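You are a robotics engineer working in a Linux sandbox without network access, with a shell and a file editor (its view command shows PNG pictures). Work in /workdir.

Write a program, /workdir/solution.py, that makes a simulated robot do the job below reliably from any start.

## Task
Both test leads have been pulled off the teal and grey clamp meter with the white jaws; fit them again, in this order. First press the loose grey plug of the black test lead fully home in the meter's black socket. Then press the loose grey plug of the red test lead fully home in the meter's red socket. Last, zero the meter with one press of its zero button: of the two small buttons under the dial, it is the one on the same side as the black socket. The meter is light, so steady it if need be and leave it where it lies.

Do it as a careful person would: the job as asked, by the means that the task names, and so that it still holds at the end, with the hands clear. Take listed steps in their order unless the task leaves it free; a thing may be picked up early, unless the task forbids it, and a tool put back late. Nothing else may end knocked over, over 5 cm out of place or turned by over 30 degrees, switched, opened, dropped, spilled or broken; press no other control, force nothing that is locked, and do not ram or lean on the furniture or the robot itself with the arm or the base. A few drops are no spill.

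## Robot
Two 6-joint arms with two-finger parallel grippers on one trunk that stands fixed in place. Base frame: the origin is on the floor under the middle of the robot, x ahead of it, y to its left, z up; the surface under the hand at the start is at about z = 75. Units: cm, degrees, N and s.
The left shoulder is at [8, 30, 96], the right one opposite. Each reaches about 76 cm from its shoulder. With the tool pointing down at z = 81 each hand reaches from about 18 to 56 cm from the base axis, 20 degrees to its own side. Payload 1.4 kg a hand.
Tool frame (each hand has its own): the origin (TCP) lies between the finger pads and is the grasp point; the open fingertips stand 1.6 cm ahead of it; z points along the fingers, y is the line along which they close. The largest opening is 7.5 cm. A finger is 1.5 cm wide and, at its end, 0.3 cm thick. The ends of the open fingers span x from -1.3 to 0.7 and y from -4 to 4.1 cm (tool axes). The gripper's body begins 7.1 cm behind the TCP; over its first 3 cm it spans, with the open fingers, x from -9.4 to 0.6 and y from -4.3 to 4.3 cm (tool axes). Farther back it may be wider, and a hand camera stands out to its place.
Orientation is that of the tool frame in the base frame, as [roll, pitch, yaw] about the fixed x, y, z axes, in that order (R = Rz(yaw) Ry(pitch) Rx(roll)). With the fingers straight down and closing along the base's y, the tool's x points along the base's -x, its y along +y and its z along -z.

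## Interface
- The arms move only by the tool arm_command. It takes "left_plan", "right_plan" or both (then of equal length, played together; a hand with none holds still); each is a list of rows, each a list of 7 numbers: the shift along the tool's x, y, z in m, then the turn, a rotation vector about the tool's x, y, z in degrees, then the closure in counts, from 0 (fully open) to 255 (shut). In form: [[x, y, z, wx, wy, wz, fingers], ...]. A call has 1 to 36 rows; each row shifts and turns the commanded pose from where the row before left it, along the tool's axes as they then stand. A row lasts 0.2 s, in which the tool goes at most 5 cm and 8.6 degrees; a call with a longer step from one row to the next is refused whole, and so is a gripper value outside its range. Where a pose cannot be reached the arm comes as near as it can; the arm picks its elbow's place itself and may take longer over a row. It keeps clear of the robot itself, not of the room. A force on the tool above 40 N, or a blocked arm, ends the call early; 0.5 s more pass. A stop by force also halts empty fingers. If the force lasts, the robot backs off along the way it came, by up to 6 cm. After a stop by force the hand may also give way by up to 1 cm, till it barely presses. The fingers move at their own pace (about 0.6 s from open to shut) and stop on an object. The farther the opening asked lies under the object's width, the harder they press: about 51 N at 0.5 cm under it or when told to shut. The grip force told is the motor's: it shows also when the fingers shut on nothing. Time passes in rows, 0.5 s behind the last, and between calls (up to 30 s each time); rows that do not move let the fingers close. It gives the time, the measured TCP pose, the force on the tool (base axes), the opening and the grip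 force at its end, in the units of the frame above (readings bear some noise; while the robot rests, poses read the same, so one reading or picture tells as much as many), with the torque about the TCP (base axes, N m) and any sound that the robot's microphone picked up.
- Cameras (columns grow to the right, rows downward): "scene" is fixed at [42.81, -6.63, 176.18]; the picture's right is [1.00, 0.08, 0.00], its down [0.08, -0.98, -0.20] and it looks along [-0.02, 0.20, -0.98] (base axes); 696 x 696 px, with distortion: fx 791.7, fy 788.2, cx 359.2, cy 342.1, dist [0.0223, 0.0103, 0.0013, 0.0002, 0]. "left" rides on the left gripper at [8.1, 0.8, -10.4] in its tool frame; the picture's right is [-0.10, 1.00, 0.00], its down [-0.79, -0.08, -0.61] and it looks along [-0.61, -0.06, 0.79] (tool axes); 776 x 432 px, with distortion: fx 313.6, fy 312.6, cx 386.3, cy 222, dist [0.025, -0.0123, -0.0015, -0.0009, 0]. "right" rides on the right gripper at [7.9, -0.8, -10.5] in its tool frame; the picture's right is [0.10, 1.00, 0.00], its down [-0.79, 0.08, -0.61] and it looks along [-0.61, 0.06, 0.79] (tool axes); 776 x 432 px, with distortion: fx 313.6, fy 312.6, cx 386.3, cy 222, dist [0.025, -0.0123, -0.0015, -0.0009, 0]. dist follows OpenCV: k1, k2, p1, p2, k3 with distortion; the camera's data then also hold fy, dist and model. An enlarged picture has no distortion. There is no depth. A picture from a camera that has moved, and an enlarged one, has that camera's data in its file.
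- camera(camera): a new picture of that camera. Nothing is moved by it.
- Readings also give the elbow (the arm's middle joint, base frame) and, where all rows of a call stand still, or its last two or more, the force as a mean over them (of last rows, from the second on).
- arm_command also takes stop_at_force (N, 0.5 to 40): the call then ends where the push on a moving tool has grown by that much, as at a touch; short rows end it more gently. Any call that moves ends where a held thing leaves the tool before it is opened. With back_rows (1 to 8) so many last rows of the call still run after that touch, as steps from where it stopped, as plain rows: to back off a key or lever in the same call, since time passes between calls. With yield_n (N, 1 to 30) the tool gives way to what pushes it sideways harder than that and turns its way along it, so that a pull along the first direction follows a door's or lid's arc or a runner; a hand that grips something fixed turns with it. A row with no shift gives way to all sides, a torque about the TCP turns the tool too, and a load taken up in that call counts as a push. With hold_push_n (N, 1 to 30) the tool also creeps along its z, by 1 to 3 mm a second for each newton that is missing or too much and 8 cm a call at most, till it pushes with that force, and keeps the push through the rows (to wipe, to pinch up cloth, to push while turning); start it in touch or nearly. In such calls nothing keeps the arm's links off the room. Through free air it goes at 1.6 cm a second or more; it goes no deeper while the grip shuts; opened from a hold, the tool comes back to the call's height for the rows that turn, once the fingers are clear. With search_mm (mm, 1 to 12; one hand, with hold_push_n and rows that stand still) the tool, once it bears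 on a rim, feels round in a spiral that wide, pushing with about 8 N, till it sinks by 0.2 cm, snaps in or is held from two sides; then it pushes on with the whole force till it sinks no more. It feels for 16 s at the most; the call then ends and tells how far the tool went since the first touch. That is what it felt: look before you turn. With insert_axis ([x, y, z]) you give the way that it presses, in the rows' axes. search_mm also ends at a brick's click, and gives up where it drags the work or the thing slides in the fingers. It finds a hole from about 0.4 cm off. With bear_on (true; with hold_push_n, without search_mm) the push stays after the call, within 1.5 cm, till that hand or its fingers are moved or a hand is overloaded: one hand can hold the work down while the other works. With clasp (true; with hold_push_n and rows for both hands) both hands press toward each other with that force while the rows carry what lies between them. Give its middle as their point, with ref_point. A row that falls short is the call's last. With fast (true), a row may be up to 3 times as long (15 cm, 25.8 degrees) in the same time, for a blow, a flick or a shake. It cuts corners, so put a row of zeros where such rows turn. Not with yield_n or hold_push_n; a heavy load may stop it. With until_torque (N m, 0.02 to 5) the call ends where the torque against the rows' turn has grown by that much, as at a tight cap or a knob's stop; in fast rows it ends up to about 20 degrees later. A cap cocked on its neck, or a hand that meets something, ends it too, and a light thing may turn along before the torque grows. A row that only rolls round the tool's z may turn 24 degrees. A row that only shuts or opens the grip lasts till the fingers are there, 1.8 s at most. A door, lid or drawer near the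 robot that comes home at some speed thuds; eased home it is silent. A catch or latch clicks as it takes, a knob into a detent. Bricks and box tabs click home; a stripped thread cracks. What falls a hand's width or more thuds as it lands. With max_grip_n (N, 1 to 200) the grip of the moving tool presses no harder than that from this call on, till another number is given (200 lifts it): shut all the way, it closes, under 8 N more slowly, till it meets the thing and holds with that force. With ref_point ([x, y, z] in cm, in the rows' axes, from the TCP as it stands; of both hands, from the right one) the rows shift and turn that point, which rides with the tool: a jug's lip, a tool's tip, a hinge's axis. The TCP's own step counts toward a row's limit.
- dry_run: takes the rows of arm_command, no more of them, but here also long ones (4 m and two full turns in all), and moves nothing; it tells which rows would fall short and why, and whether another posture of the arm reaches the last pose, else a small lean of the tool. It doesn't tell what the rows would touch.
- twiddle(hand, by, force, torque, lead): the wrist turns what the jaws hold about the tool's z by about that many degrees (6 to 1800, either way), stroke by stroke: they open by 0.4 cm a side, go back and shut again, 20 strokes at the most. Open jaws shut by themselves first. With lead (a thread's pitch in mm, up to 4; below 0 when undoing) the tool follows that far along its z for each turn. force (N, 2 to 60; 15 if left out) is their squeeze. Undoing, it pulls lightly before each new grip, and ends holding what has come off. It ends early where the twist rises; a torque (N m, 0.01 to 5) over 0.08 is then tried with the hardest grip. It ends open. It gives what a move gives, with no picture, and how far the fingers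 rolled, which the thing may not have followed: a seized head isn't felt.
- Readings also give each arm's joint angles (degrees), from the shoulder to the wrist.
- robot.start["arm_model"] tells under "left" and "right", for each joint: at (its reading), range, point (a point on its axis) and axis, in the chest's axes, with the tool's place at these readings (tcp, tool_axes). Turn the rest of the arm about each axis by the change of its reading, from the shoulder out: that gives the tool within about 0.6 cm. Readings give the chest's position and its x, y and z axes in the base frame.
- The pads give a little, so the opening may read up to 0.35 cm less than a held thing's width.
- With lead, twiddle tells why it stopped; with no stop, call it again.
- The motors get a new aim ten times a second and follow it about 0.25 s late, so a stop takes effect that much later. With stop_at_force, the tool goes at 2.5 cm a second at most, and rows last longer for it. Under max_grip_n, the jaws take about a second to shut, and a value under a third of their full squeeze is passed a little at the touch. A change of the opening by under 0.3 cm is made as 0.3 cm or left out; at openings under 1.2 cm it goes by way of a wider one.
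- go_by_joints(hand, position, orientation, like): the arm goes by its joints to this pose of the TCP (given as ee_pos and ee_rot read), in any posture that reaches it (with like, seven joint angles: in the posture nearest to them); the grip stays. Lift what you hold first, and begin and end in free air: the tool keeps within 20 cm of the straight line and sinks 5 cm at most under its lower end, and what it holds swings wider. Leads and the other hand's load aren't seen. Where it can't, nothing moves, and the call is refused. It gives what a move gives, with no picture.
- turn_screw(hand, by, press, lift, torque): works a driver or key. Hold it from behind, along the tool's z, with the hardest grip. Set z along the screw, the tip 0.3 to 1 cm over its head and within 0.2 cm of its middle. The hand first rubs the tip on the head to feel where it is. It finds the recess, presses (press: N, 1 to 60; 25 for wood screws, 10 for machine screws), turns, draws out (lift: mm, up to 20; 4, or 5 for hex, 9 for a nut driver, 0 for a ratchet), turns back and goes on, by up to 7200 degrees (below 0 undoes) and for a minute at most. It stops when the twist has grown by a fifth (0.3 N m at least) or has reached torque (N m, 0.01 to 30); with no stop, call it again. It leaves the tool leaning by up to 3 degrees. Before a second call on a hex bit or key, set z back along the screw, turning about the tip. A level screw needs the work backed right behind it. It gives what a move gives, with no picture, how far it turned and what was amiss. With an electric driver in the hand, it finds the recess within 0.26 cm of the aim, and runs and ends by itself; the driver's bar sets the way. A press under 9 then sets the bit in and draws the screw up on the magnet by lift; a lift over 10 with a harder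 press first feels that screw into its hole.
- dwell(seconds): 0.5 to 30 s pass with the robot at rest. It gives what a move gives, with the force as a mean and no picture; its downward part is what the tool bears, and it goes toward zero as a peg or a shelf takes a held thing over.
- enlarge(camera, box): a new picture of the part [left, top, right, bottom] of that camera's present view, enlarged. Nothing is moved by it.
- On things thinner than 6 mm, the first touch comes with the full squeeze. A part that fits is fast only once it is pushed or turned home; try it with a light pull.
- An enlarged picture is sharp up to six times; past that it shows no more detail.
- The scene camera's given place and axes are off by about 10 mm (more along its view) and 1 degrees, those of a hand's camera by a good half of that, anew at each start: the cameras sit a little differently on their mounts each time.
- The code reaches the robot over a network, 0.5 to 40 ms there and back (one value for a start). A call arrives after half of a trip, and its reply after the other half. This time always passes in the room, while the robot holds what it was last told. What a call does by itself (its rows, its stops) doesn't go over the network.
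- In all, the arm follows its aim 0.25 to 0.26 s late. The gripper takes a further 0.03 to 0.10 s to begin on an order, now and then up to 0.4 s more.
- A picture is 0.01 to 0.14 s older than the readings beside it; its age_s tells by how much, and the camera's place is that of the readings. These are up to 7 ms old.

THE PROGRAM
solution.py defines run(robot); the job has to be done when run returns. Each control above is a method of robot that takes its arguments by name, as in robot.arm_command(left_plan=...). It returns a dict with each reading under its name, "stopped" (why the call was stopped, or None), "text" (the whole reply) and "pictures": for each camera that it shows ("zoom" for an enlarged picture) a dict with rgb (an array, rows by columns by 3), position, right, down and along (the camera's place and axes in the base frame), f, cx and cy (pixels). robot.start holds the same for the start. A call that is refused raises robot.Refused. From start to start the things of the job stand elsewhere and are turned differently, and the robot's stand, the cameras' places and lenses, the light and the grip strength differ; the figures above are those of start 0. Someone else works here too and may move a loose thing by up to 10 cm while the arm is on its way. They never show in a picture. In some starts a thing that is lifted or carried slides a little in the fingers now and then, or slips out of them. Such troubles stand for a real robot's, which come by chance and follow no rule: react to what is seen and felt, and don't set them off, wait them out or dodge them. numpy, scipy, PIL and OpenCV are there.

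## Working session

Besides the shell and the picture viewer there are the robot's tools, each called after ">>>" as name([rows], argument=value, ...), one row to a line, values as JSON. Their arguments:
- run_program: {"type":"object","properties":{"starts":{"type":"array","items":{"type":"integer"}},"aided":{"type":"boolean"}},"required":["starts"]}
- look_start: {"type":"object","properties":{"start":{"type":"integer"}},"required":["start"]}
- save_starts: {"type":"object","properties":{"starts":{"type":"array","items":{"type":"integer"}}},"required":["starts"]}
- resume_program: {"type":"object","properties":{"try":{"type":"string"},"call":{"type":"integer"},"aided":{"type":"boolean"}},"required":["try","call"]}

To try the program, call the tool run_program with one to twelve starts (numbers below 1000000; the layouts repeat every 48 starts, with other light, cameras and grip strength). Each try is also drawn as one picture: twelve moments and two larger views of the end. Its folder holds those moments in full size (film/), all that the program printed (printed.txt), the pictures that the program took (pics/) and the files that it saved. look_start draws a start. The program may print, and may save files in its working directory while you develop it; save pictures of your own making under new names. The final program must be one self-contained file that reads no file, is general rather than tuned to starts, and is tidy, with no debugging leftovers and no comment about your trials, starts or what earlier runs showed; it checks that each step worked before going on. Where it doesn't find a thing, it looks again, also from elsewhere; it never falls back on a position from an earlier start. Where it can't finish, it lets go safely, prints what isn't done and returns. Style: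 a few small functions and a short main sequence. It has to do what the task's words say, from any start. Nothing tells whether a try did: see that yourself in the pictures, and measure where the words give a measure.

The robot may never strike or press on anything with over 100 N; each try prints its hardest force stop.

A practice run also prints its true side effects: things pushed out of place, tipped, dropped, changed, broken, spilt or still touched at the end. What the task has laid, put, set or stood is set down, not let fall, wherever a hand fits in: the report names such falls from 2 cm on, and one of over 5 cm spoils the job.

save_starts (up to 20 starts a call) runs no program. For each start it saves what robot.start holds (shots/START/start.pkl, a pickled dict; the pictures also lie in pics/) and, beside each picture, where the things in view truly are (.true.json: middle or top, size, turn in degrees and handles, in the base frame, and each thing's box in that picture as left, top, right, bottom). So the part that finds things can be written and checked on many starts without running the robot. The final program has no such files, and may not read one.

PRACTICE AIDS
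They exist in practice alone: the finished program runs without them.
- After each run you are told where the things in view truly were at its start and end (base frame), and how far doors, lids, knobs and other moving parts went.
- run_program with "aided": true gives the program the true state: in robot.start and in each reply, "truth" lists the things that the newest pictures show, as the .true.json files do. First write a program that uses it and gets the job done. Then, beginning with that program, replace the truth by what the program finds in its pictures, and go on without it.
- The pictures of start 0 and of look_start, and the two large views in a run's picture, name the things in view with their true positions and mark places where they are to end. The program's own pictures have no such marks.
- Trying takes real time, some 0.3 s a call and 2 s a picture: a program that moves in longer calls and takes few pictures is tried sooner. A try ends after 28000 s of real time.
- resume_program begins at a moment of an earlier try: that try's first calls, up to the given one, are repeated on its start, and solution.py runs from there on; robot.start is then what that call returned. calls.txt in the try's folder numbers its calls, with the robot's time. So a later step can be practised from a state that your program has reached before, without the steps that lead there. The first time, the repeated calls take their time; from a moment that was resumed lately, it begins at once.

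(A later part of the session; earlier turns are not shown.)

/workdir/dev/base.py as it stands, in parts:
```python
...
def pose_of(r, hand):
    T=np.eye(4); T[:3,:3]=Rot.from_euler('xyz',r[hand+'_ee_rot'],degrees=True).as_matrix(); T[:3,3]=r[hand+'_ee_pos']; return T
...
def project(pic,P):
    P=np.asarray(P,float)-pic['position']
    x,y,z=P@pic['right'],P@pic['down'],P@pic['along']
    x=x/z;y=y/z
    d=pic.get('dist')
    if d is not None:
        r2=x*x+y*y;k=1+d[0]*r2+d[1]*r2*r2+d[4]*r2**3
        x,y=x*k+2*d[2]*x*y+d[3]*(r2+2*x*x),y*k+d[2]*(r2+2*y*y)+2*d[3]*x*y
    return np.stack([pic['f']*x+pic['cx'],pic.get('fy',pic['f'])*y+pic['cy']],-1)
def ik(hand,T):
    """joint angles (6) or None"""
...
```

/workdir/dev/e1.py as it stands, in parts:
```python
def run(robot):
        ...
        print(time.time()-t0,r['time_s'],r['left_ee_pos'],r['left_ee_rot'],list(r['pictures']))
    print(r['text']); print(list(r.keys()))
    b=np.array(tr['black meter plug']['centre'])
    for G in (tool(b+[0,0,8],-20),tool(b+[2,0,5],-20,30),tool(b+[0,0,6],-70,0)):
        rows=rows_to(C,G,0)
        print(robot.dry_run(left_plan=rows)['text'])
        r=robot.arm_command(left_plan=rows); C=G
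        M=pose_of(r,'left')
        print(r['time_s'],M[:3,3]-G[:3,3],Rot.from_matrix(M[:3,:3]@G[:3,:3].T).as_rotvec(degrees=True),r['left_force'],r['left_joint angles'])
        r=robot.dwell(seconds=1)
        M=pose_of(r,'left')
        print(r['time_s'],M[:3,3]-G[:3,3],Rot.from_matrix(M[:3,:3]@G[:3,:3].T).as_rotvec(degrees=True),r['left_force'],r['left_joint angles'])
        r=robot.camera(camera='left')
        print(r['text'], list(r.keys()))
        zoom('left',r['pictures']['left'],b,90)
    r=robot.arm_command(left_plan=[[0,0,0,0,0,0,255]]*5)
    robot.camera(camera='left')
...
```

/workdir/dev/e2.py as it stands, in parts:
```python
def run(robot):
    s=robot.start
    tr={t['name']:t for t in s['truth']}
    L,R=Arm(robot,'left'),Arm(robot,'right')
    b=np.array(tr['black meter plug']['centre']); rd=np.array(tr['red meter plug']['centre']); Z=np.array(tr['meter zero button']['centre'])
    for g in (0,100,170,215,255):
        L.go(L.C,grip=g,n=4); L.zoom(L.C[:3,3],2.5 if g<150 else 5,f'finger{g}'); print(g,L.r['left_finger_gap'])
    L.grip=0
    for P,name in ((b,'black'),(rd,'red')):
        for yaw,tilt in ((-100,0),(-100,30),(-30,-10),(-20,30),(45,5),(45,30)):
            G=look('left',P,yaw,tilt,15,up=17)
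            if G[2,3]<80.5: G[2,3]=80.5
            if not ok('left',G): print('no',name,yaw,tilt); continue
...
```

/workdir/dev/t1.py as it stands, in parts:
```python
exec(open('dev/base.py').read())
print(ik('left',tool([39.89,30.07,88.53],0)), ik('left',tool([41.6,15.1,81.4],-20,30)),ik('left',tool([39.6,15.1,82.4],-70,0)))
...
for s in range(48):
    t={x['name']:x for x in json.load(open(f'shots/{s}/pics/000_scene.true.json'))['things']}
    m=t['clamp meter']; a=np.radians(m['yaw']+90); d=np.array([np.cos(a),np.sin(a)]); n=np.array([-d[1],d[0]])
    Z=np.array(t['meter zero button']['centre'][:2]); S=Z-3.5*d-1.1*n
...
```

View /workdir/viz/a.png

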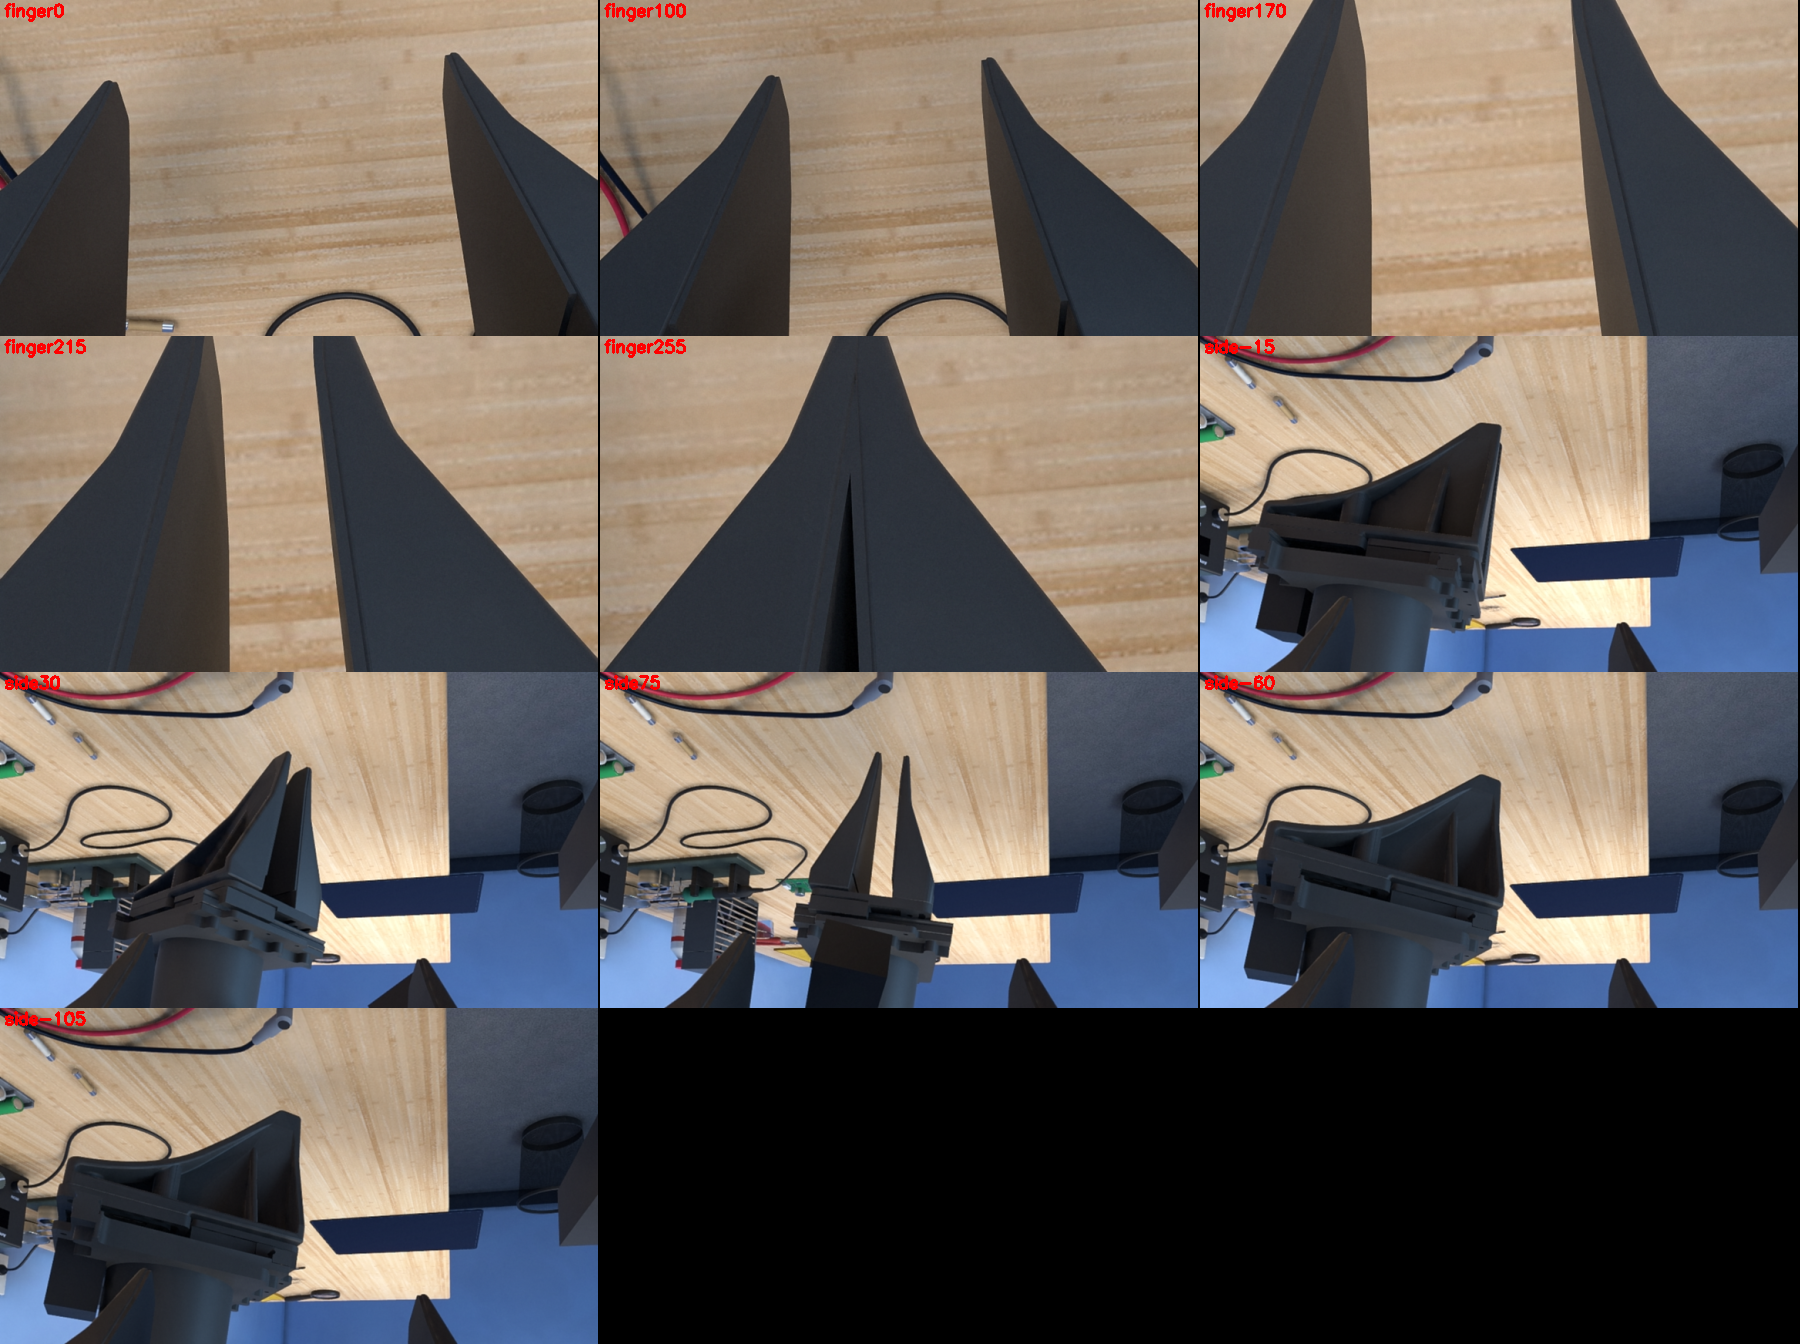

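View /workdir/viz/b.png

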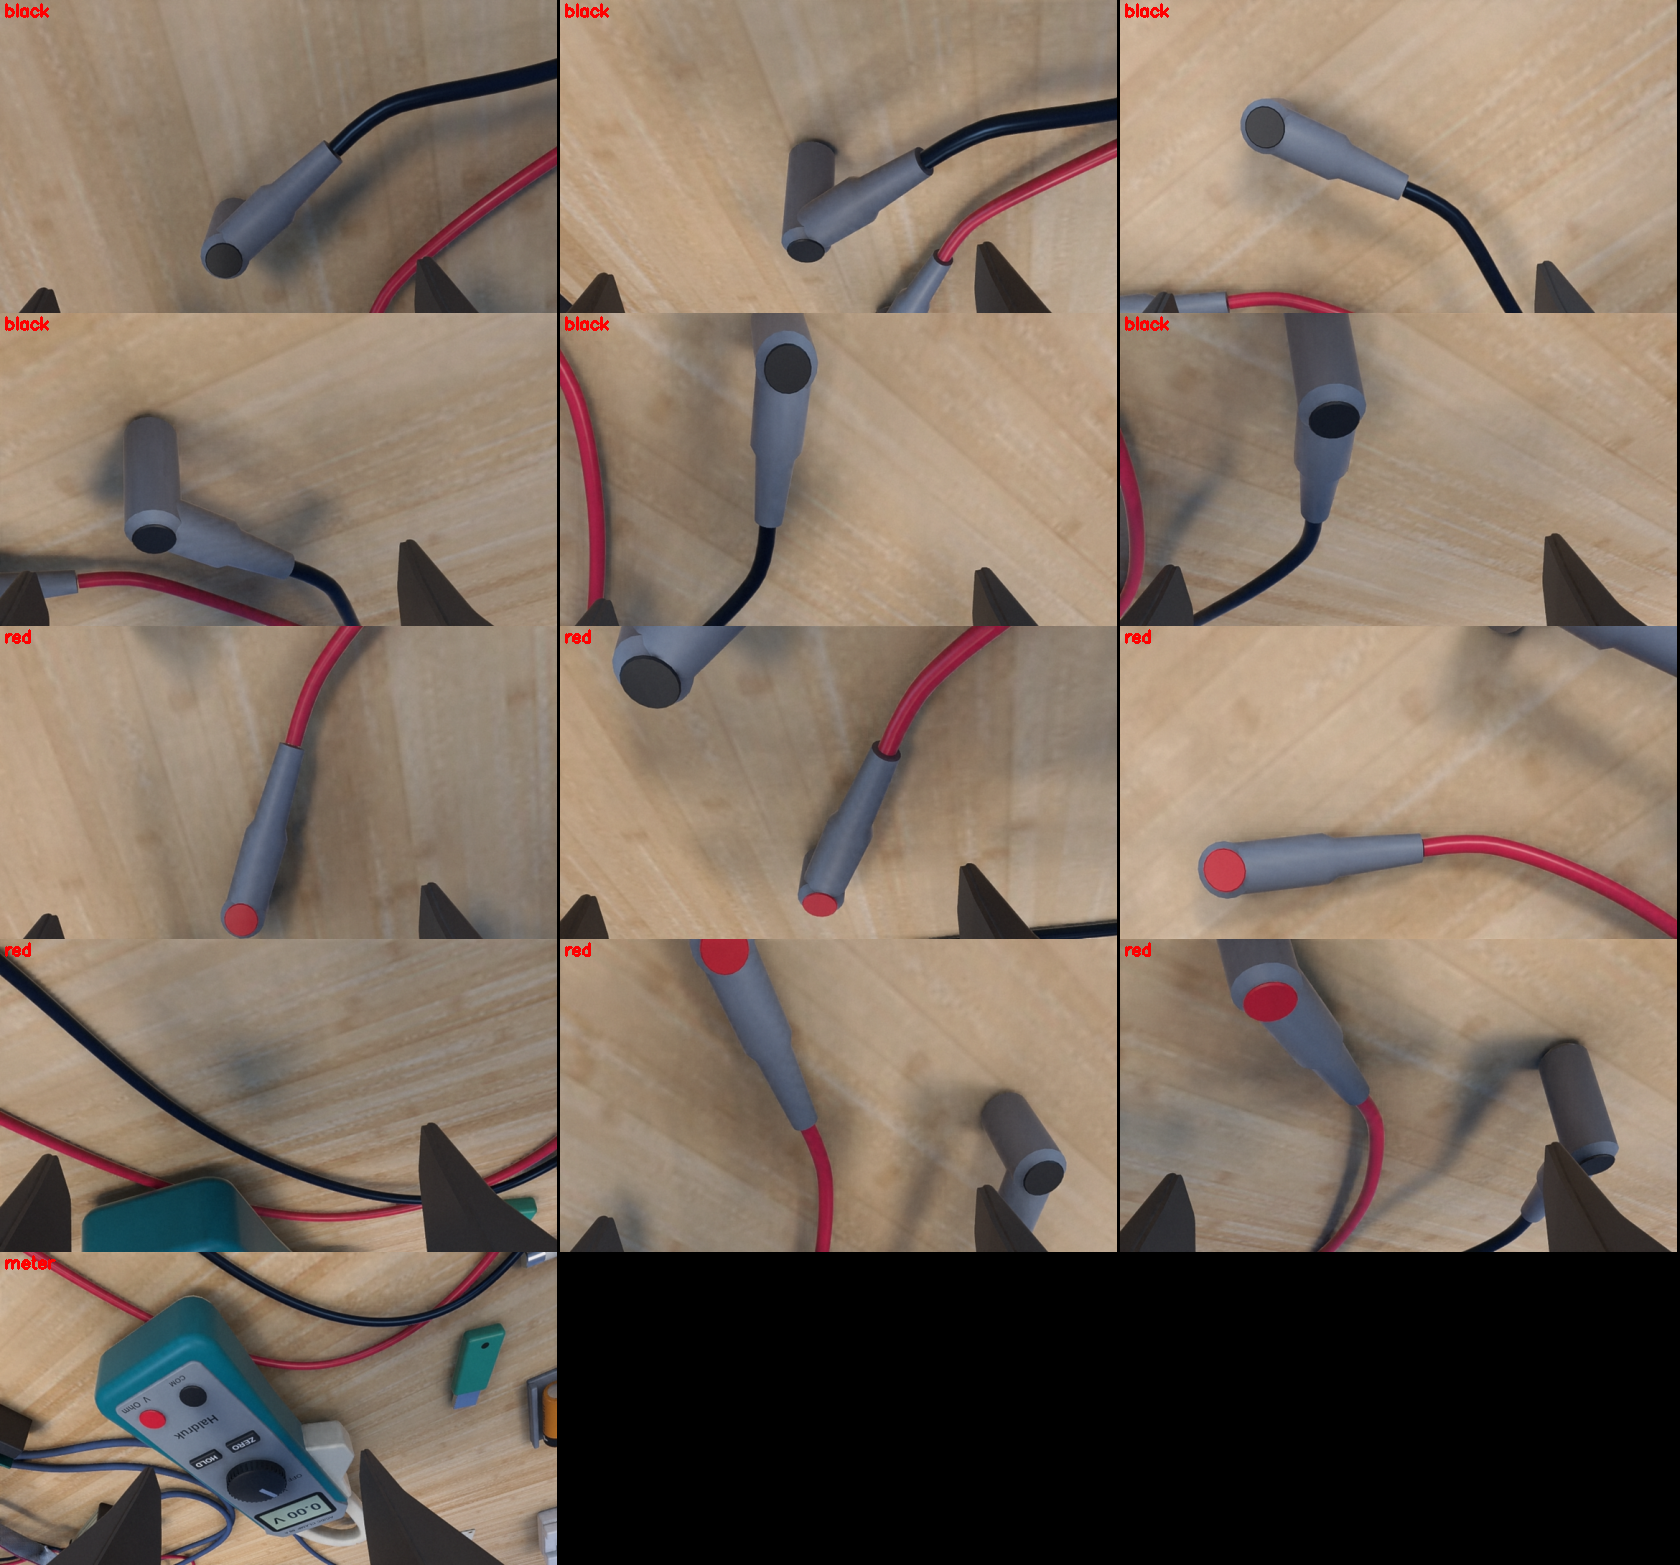

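```bash
cd /workdir; cat > dev/t2.py <<'E'
exec(open('dev/base.py').read())
import json
L=pickle.load(open('runs/005_start0/log.pkl','rb'))
for l in L[10:18]: print(l['tag'],l['r']['left_joint angles'],ik('left',l['C']))
print([t for t in L[17]['truth'] if 'meter' in t['name'] and 'lead' not in t['name']])
# zero button in the meter's frame
A=[]
for s in range(48):
    t={x['name']:x for x in json.load(open(f'shots/{s}/pics/000_scene.true.json'))['things']}
    m=t['clamp meter']; a=np.radians(m['yaw']+90); d=np.array([np.cos(a),np.sin(a),0]); n=np.array([-d[1],d[0],0])
    v=np.array(t['meter zero button']['centre'])-m['centre']
    if m['tilt']==0: A.append([v@d,v@n,v[2]])
print(np.mean(A,0),np.std(A,0))
def load(p):
    j=json.load(open(p+'.json')); j={k:(np.array(v) if isinstance(v,list) else v) for k,v in j.items()}; j['rgb']=cv2.imread(p+'.png')[...,::-1].copy(); return j
p=load('runs/004_start0/pics/001_zoom'); p2=load('runs/004_start0/pics/002_zoom')
def rect(p,o,yaw,x0,x1,y0,y1,k=70):
    a=np.radians(yaw); d=np.array([np.cos(a),np.sin(a),0]); n=np.array([-d[1],d[0],0])
    X,Y=np.meshgrid(np.arange(x0,x1,1/k),np.arange(y1,y0,-1/k))
    uv=project(p,o+X[...,None]*d+Y[...,None]*n).astype(np.float32)
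    return cv2.remap(p['rgb'],uv[...,0],uv[...,1],cv2.INTER_CUBIC)
def back(p,u,v,z):
    r=p['along']+p['right']*(u-p['cx'])/p['f']+p['down']*(v-p['cy'])/p['f']; return p['position']+r*(z-p['position'][2])/r[2]
B=back(p2,843-696,234,78.5); Rr=back(p2,830-696,340,78.5); print(B,Rr,np.linalg.norm(B-Rr))
o=(B+Rr)/2; yaw=np.degrees(np.arctan2(*(B-Rr)[1::-1]))-90; print(yaw)
im=rect(p,o,yaw,-3,16,-4,4,90)
for x in range(-3,17): cv2.line(im,((x+3)*90,0),((x+3)*90,720),(255,255,0),1); cv2.putText(im,str(x),((x+3)*90+2,14),0,0.5,(255,0,0),2)
for y in range(-4,5): cv2.line(im,(0,(4-y)*90),(2000,(4-y)*90),(255,255,0),1); cv2.putText(im,str(y),(2,(4-y)*90-2),0,0.5,(255,0,0),2)
cv2.imwrite('viz/a.png',im[...,::-1])
E
python3 dev/t2.py
```

```text
black [30.0, 28.9, 0.0, 110.1, 33.3, 118.4, 72.6] [-30.19  28.19 110.2   33.21  28.91 -73.02]
red [41.5, 42.4, 0.0, 86.5, 50.6, 90.3, -57.8] [-41.67  42.9   86.05  51.06   0.    58.33]
red [27.6, 32.6, 0.0, 105.4, 33.2, 62.0, -70.0] [-27.28  31.77 105.66  32.84 -28.52  70.24]
red [32.6, 69.0, 0.0, 37.7, 76.2, 89.1, 2.4] [-32.73  71.05  35.2   83.74  -0.47  -2.68]
red [34.5, 28.5, 0.0, 117.6, 6.1, 97.1, 12.8] [-34.85  25.98 117.44   7.41   7.36 -12.93]
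red [25.6, 41.1, 0.0, 90.0, 46.2, 94.9, 69.7] [-25.43  41.55  87.64  49.13   4.71 -70.36]
red [37.9, 38.2, 0.0, 97.5, 40.7, 119.2, 81.9] [-38.03  37.1   96.38  42.51  29.76 -81.96]
meter [30.2, 54.2, 0.0, 56.9, 38.1, 90.6, 0.7] [-30.39  55.35  53.54  41.11   0.2   -0.34]
[{'name': 'black meter plug', 'centre': [39.6, 15.1, 76.4], 'size': [3.6, 2.2, 2.9], 'yaw': 6.0, 'tilt': 1, 'foot_top_z': [74.9, 77.9]}, {'name': 'clamp meter', 'centre': [64.2, -0.9, 76.9], 'size': [6.0, 24.1, 3.1], 'yaw': -93.0, 'tilt': 2, 'foot_top_z': [75.2, 78.7]}, {'name': 'red meter plug', 'centre': [40.0, 8.5, 75.6], 'size': [4.3, 2.8, 1.6], 'yaw': 89.0, 'tilt': 8, 'foot_top_z': [74.5, 76.7]}, {'name': 'meter zero button', 'centre': [57.8, 0.6, 78.6], 'handles': [[57.8, 0.6, 78.7]], 'moves': 'slides', 'axis': [-0.01, -0.03, -1.0], 'now': -0.0, 'shut_open': [0.0, 0.1]}, {'name': 'meter hold button', 'centre': [57.7, -1.6, 78.6], 'handles': [[57.7, -1.6, 78.8]], 'moves': 'slides', 'axis': [-0.01, -0.03, -1.0], 'now': -0.0, 'shut_open': [0.0, 0.1]}, {'name': 'meter dial', 'centre': [60.8, -0.7, 78.9], 'handles': [[60.8, -0.7, 79.0]], 'moves': 'turns', 'axis': [-0.01, -0.03, -1.0], 'pivot': [60.8, -0.7, 78.5], 'now': 35.0, 'shut_open': [0.0, 105.0]}]
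[-6.44  1.11  1.6 ] [0.04 0.06 0.  ]
[53.51  2.61 78.5 ] [53.37  0.43 78.5 ] 2.1830123877853143
-3.5613098204724594
```

View /workdir/viz/a.png

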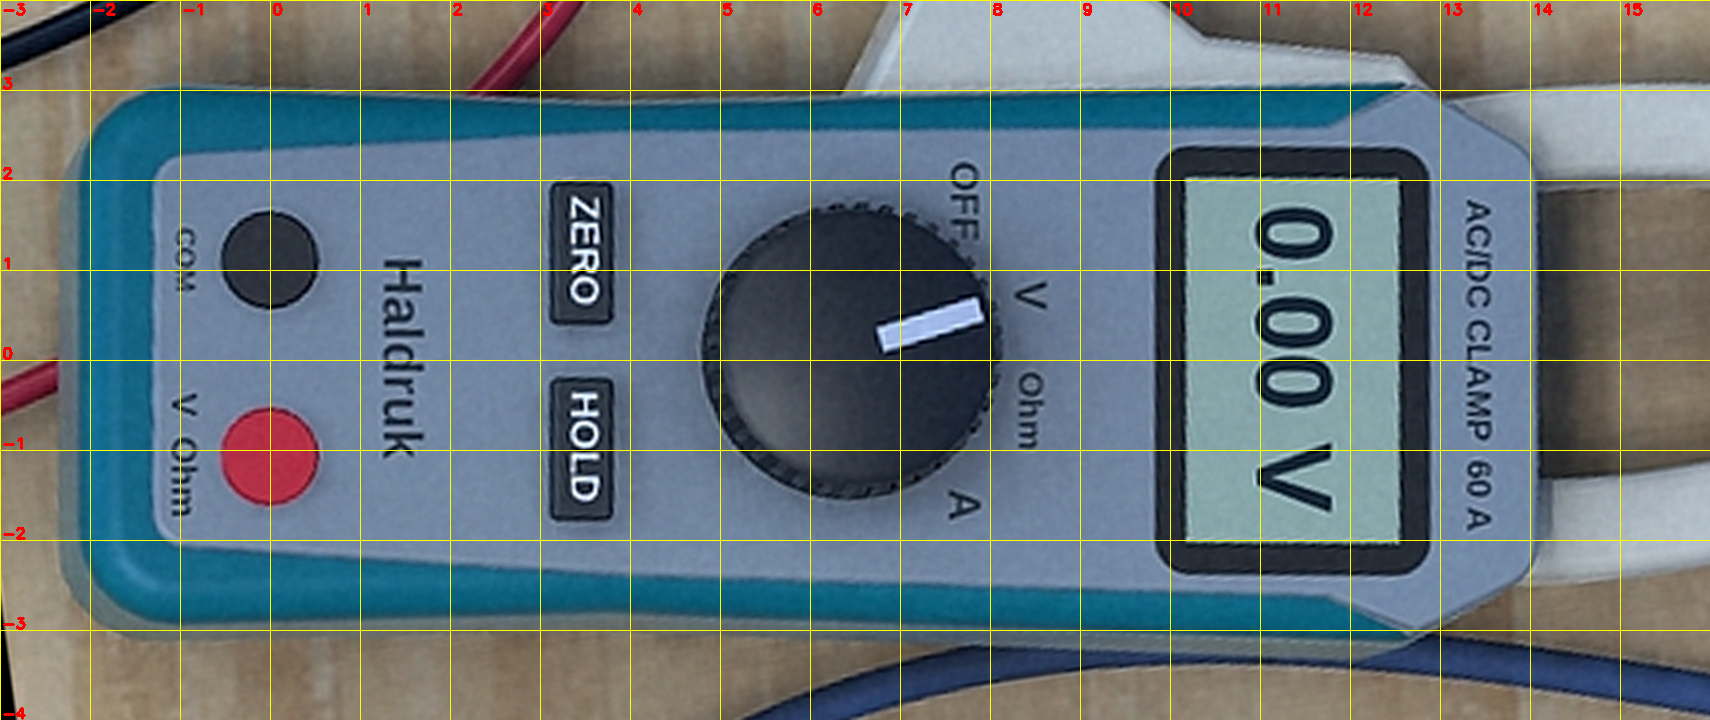

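```bash
cd /workdir; python3 - <<'E'
exec(open('dev/base.py').read())
L=pickle.load(open('runs/005_start0/log.pkl','rb'))
def crop(i,x0,y0,w,h,k,gain=1):
    im=L[i]['pic']['rgb'][y0:y0+h,x0:x0+w,::-1]
    im=np.clip((im/255.)**(1/gain)*255,0,255).astype(np.uint8)
    return cv2.resize(im,None,fx=k,fy=k,interpolation=cv2.INTER_CUBIC)
a=np.hstack([crop(0,60,80,160,140,3,1.6),crop(0,540,50,160,140,3,1.6),crop(8,140,120,320,280,1.5,1.2)])
# side view in the left tool's x-z plane
l=L[21]; T=pose_of(dict(L[21]['r']),'left'); k=60
X,Z=np.meshgrid(np.arange(-9,3,1/k),np.arange(-5,3,1/k))
P=T[:3,3]+X[...,None]*T[:3,0]+Z[...,None]*T[:3,2]-0.6*T[:3,1]
uv=project(l['pic'],P).astype(np.float32)
im=cv2.remap(l['pic']['rgb'],uv[...,0],uv[...,1],cv2.INTER_CUBIC)[...,::-1].copy()
im=np.clip((im/255.)**(1/1.6)*255,0,255).astype(np.uint8)
for x in range(-9,3): cv2.line(im,((x+9)*k,0),((x+9)*k,999),(255,255,0),1); cv2.putText(im,str(x),((x+9)*k+2,14),0,0.5,(0,0,255),2)
for z in range(-5,3): cv2.line(im,(0,(z+5)*k),(999,(z+5)*k),(255,255,0),1); cv2.putText(im,str(z),(2,(z+5)*k-2),0,0.5,(0,0,255),2)
l=L[20]; T=pose_of(dict(l['r']),'left')
Y,Z=np.meshgrid(np.arange(-6,6,1/k),np.arange(-5,3,1/k))
P=T[:3,3]+Y[...,None]*T[:3,1]+Z[...,None]*T[:3,2]+0.5*T[:3,0]
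uv=project(l['pic'],P).astype(np.float32)
i2=cv2.remap(l['pic']['rgb'],uv[...,0],uv[...,1],cv2.INTER_CUBIC)[...,::-1].copy()
i2=np.clip((i2/255.)**(1/1.6)*255,0,255).astype(np.uint8)
for x in range(-6,6): cv2.line(i2,((x+6)*k,0),((x+6)*k,999),(255,255,0),1); cv2.putText(i2,str(x),((x+6)*k+2,14),0,0.5,(0,0,255),2)
for z in range(-5,3): cv2.line(i2,(0,(z+5)*k),(999,(z+5)*k),(255,255,0),1)
cv2.imwrite('viz/a.png',np.vstack([a,np.hstack([im,i2])]))
E
```

```text
(no output)
```

View /workdir/viz/a.png

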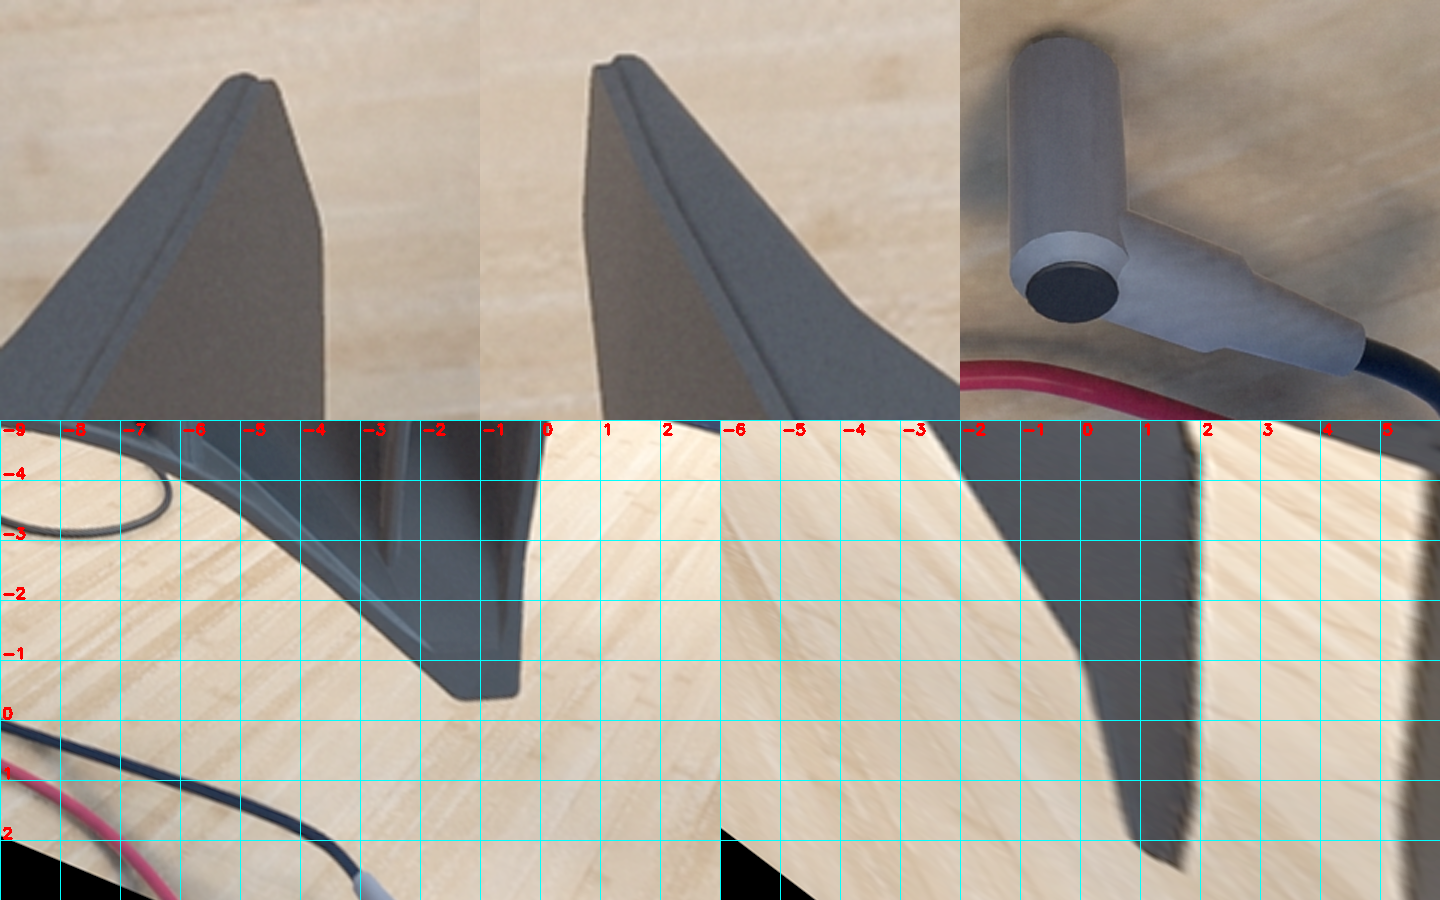

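```bash
cd /workdir; cat > dev/t3.py <<'E'
exec(open('dev/base.py').read())
import json,glob
def wood(rgb):
    l=np.log(rgb[::4,::4].reshape(-1,3)+8.); w=l[:,0]-l[:,2]; g=l[:,1]-(l[:,0]+l[:,2])/2
    m=(w>0.12)&(w<0.75)&(abs(g)<0.12)&(l[:,1]>4.3)
    return m.mean(),np.median(w[m]),np.median(g[m]),np.exp(np.median(l[m,1]))
for f in sorted(glob.glob('runs/004_start0/pics/*.png')): print(f[-13:],np.array(wood(cv2.imread(f)[...,::-1])))
L=pickle.load(open('runs/005_start0/log.pkl','rb'))
print(np.array([wood(l['pic']['rgb']) for l in L]).T)
for c in ('scene','left','right'):
    A=np.array([wood(cv2.imread(f'shots/{s}/pics/000_{c}.png')[...,::-1]) for s in range(48)]); print(c,A.min(0),A.mean(0),A.max(0))
P=[];F=[]
for s in range(48):
    d=pickle.load(open(f'shots/{s}/start.pkl','rb')); p=d['pictures']
    P.append([*p['scene']['position'],*p['scene']['along'],p['scene']['f'],p['left']['f'],p['right']['f'],*p['scene']['rgb'].shape[:2],*p['left']['rgb'].shape[:2]])
    F.append(np.concatenate([np.r_[(np.linalg.inv(pose_of(d,h))@np.r_[p[h]['position'],1])[:3],pose_of(d,h)[:3,:3].T@p[h]['along']] for h in('left','right')]+[d['left_ee_pos'],d['chest position']]))
P=np.array(P);print(P.min(0));print(P.max(0)); F=np.array(F);print(F.min(0));print(F.max(0))
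E
python3 dev/t3.py
```

```text
/000_left.png [  0.69   0.3    0.02 177.  ]
000_right.png [  0.55   0.29   0.03 227.  ]
000_scene.png [  0.39   0.18   0.02 188.  ]
/001_zoom.png [  0.68   0.21   0.03 160.  ]
/002_zoom.png [  0.45   0.2    0.03 153.  ]
/003_zoom.png [  0.62   0.16   0.02 155.  ]
/010_left.png [  0.68   0.3    0.01 166.  ]
/011_zoom.png [  0.88   0.3    0.02 148.  ]
/015_left.png [  0.58   0.29   0.01 156.  ]
/016_zoom.png [  0.85   0.29   0.02 147.  ]
/021_left.png [  0.52   0.29   0.01 165.  ]
/022_zoom.png [  0.83   0.29   0.01 149.  ]
/024_left.png [  0.55   0.29   0.01 183.  ]
025_right.png [  0.55   0.31   0.03 208.  ]
026_scene.png [  0.4    0.18   0.02 188.  ]
[[  0.71   0.66   0.58   0.52   0.59   0.85   0.86   0.91   0.81   0.88   0.84   0.9    0.85   0.89   0.74   0.87   0.74   0.59   0.39   0.4    0.43   0.39
    0.39]
 [  0.29   0.29   0.29   0.29   0.29   0.27   0.29   0.28   0.27   0.29   0.26   0.27   0.29   0.29   0.25   0.3    0.26   0.31   0.27   0.27   0.27   0.27
    0.27]
 [  0.01   0.01   0.01   0.01   0.01   0.01   0.02   0.01   0.01   0.01   0.01   0.01   0.01   0.01   0.01   0.02   0.01   0.02   0.02   0.02   0.02   0.02
    0.02]
 [162.   151.   176.   168.   164.   133.   155.   173.   149.   159.   154.   144.   142.   168.   139.   147.   141.   146.   190.   189.   181.   187.
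  175.  ]]
scene [  0.3    0.17   0.   136.  ] [  0.42   0.27   0.02 187.81] [  0.56   0.4    0.04 232.  ]
left [  0.3    0.15   0.   149.  ] [  0.66   0.27   0.02 177.67] [  0.73   0.37   0.05 216.  ]
right [  0.45   0.21  -0.   145.  ] [  0.52   0.29   0.03 190.38] [  0.62   0.38   0.04 227.  ]
[  1.72 -30.86 167.09  -0.35  -0.36  -1.   672.6  313.6  313.6  696.   696.   432.   776.  ]
[ 69.12  43.44 201.32   0.39   0.46  -0.89 948.6  313.6  313.6  696.   696.   432.   776.  ]
[  7.82   0.72 -10.5   -0.61  -0.06   0.79   7.8   -0.89 -10.53  -0.61   0.06   0.79  39.3   29.73  88.44  -0.01  -0.02  95.97]
[  8.08   0.84 -10.32  -0.61  -0.06   0.79   8.14  -0.66 -10.24  -0.61   0.06   0.79  39.96  30.33  89.39   0.02   0.02  96.03]
```

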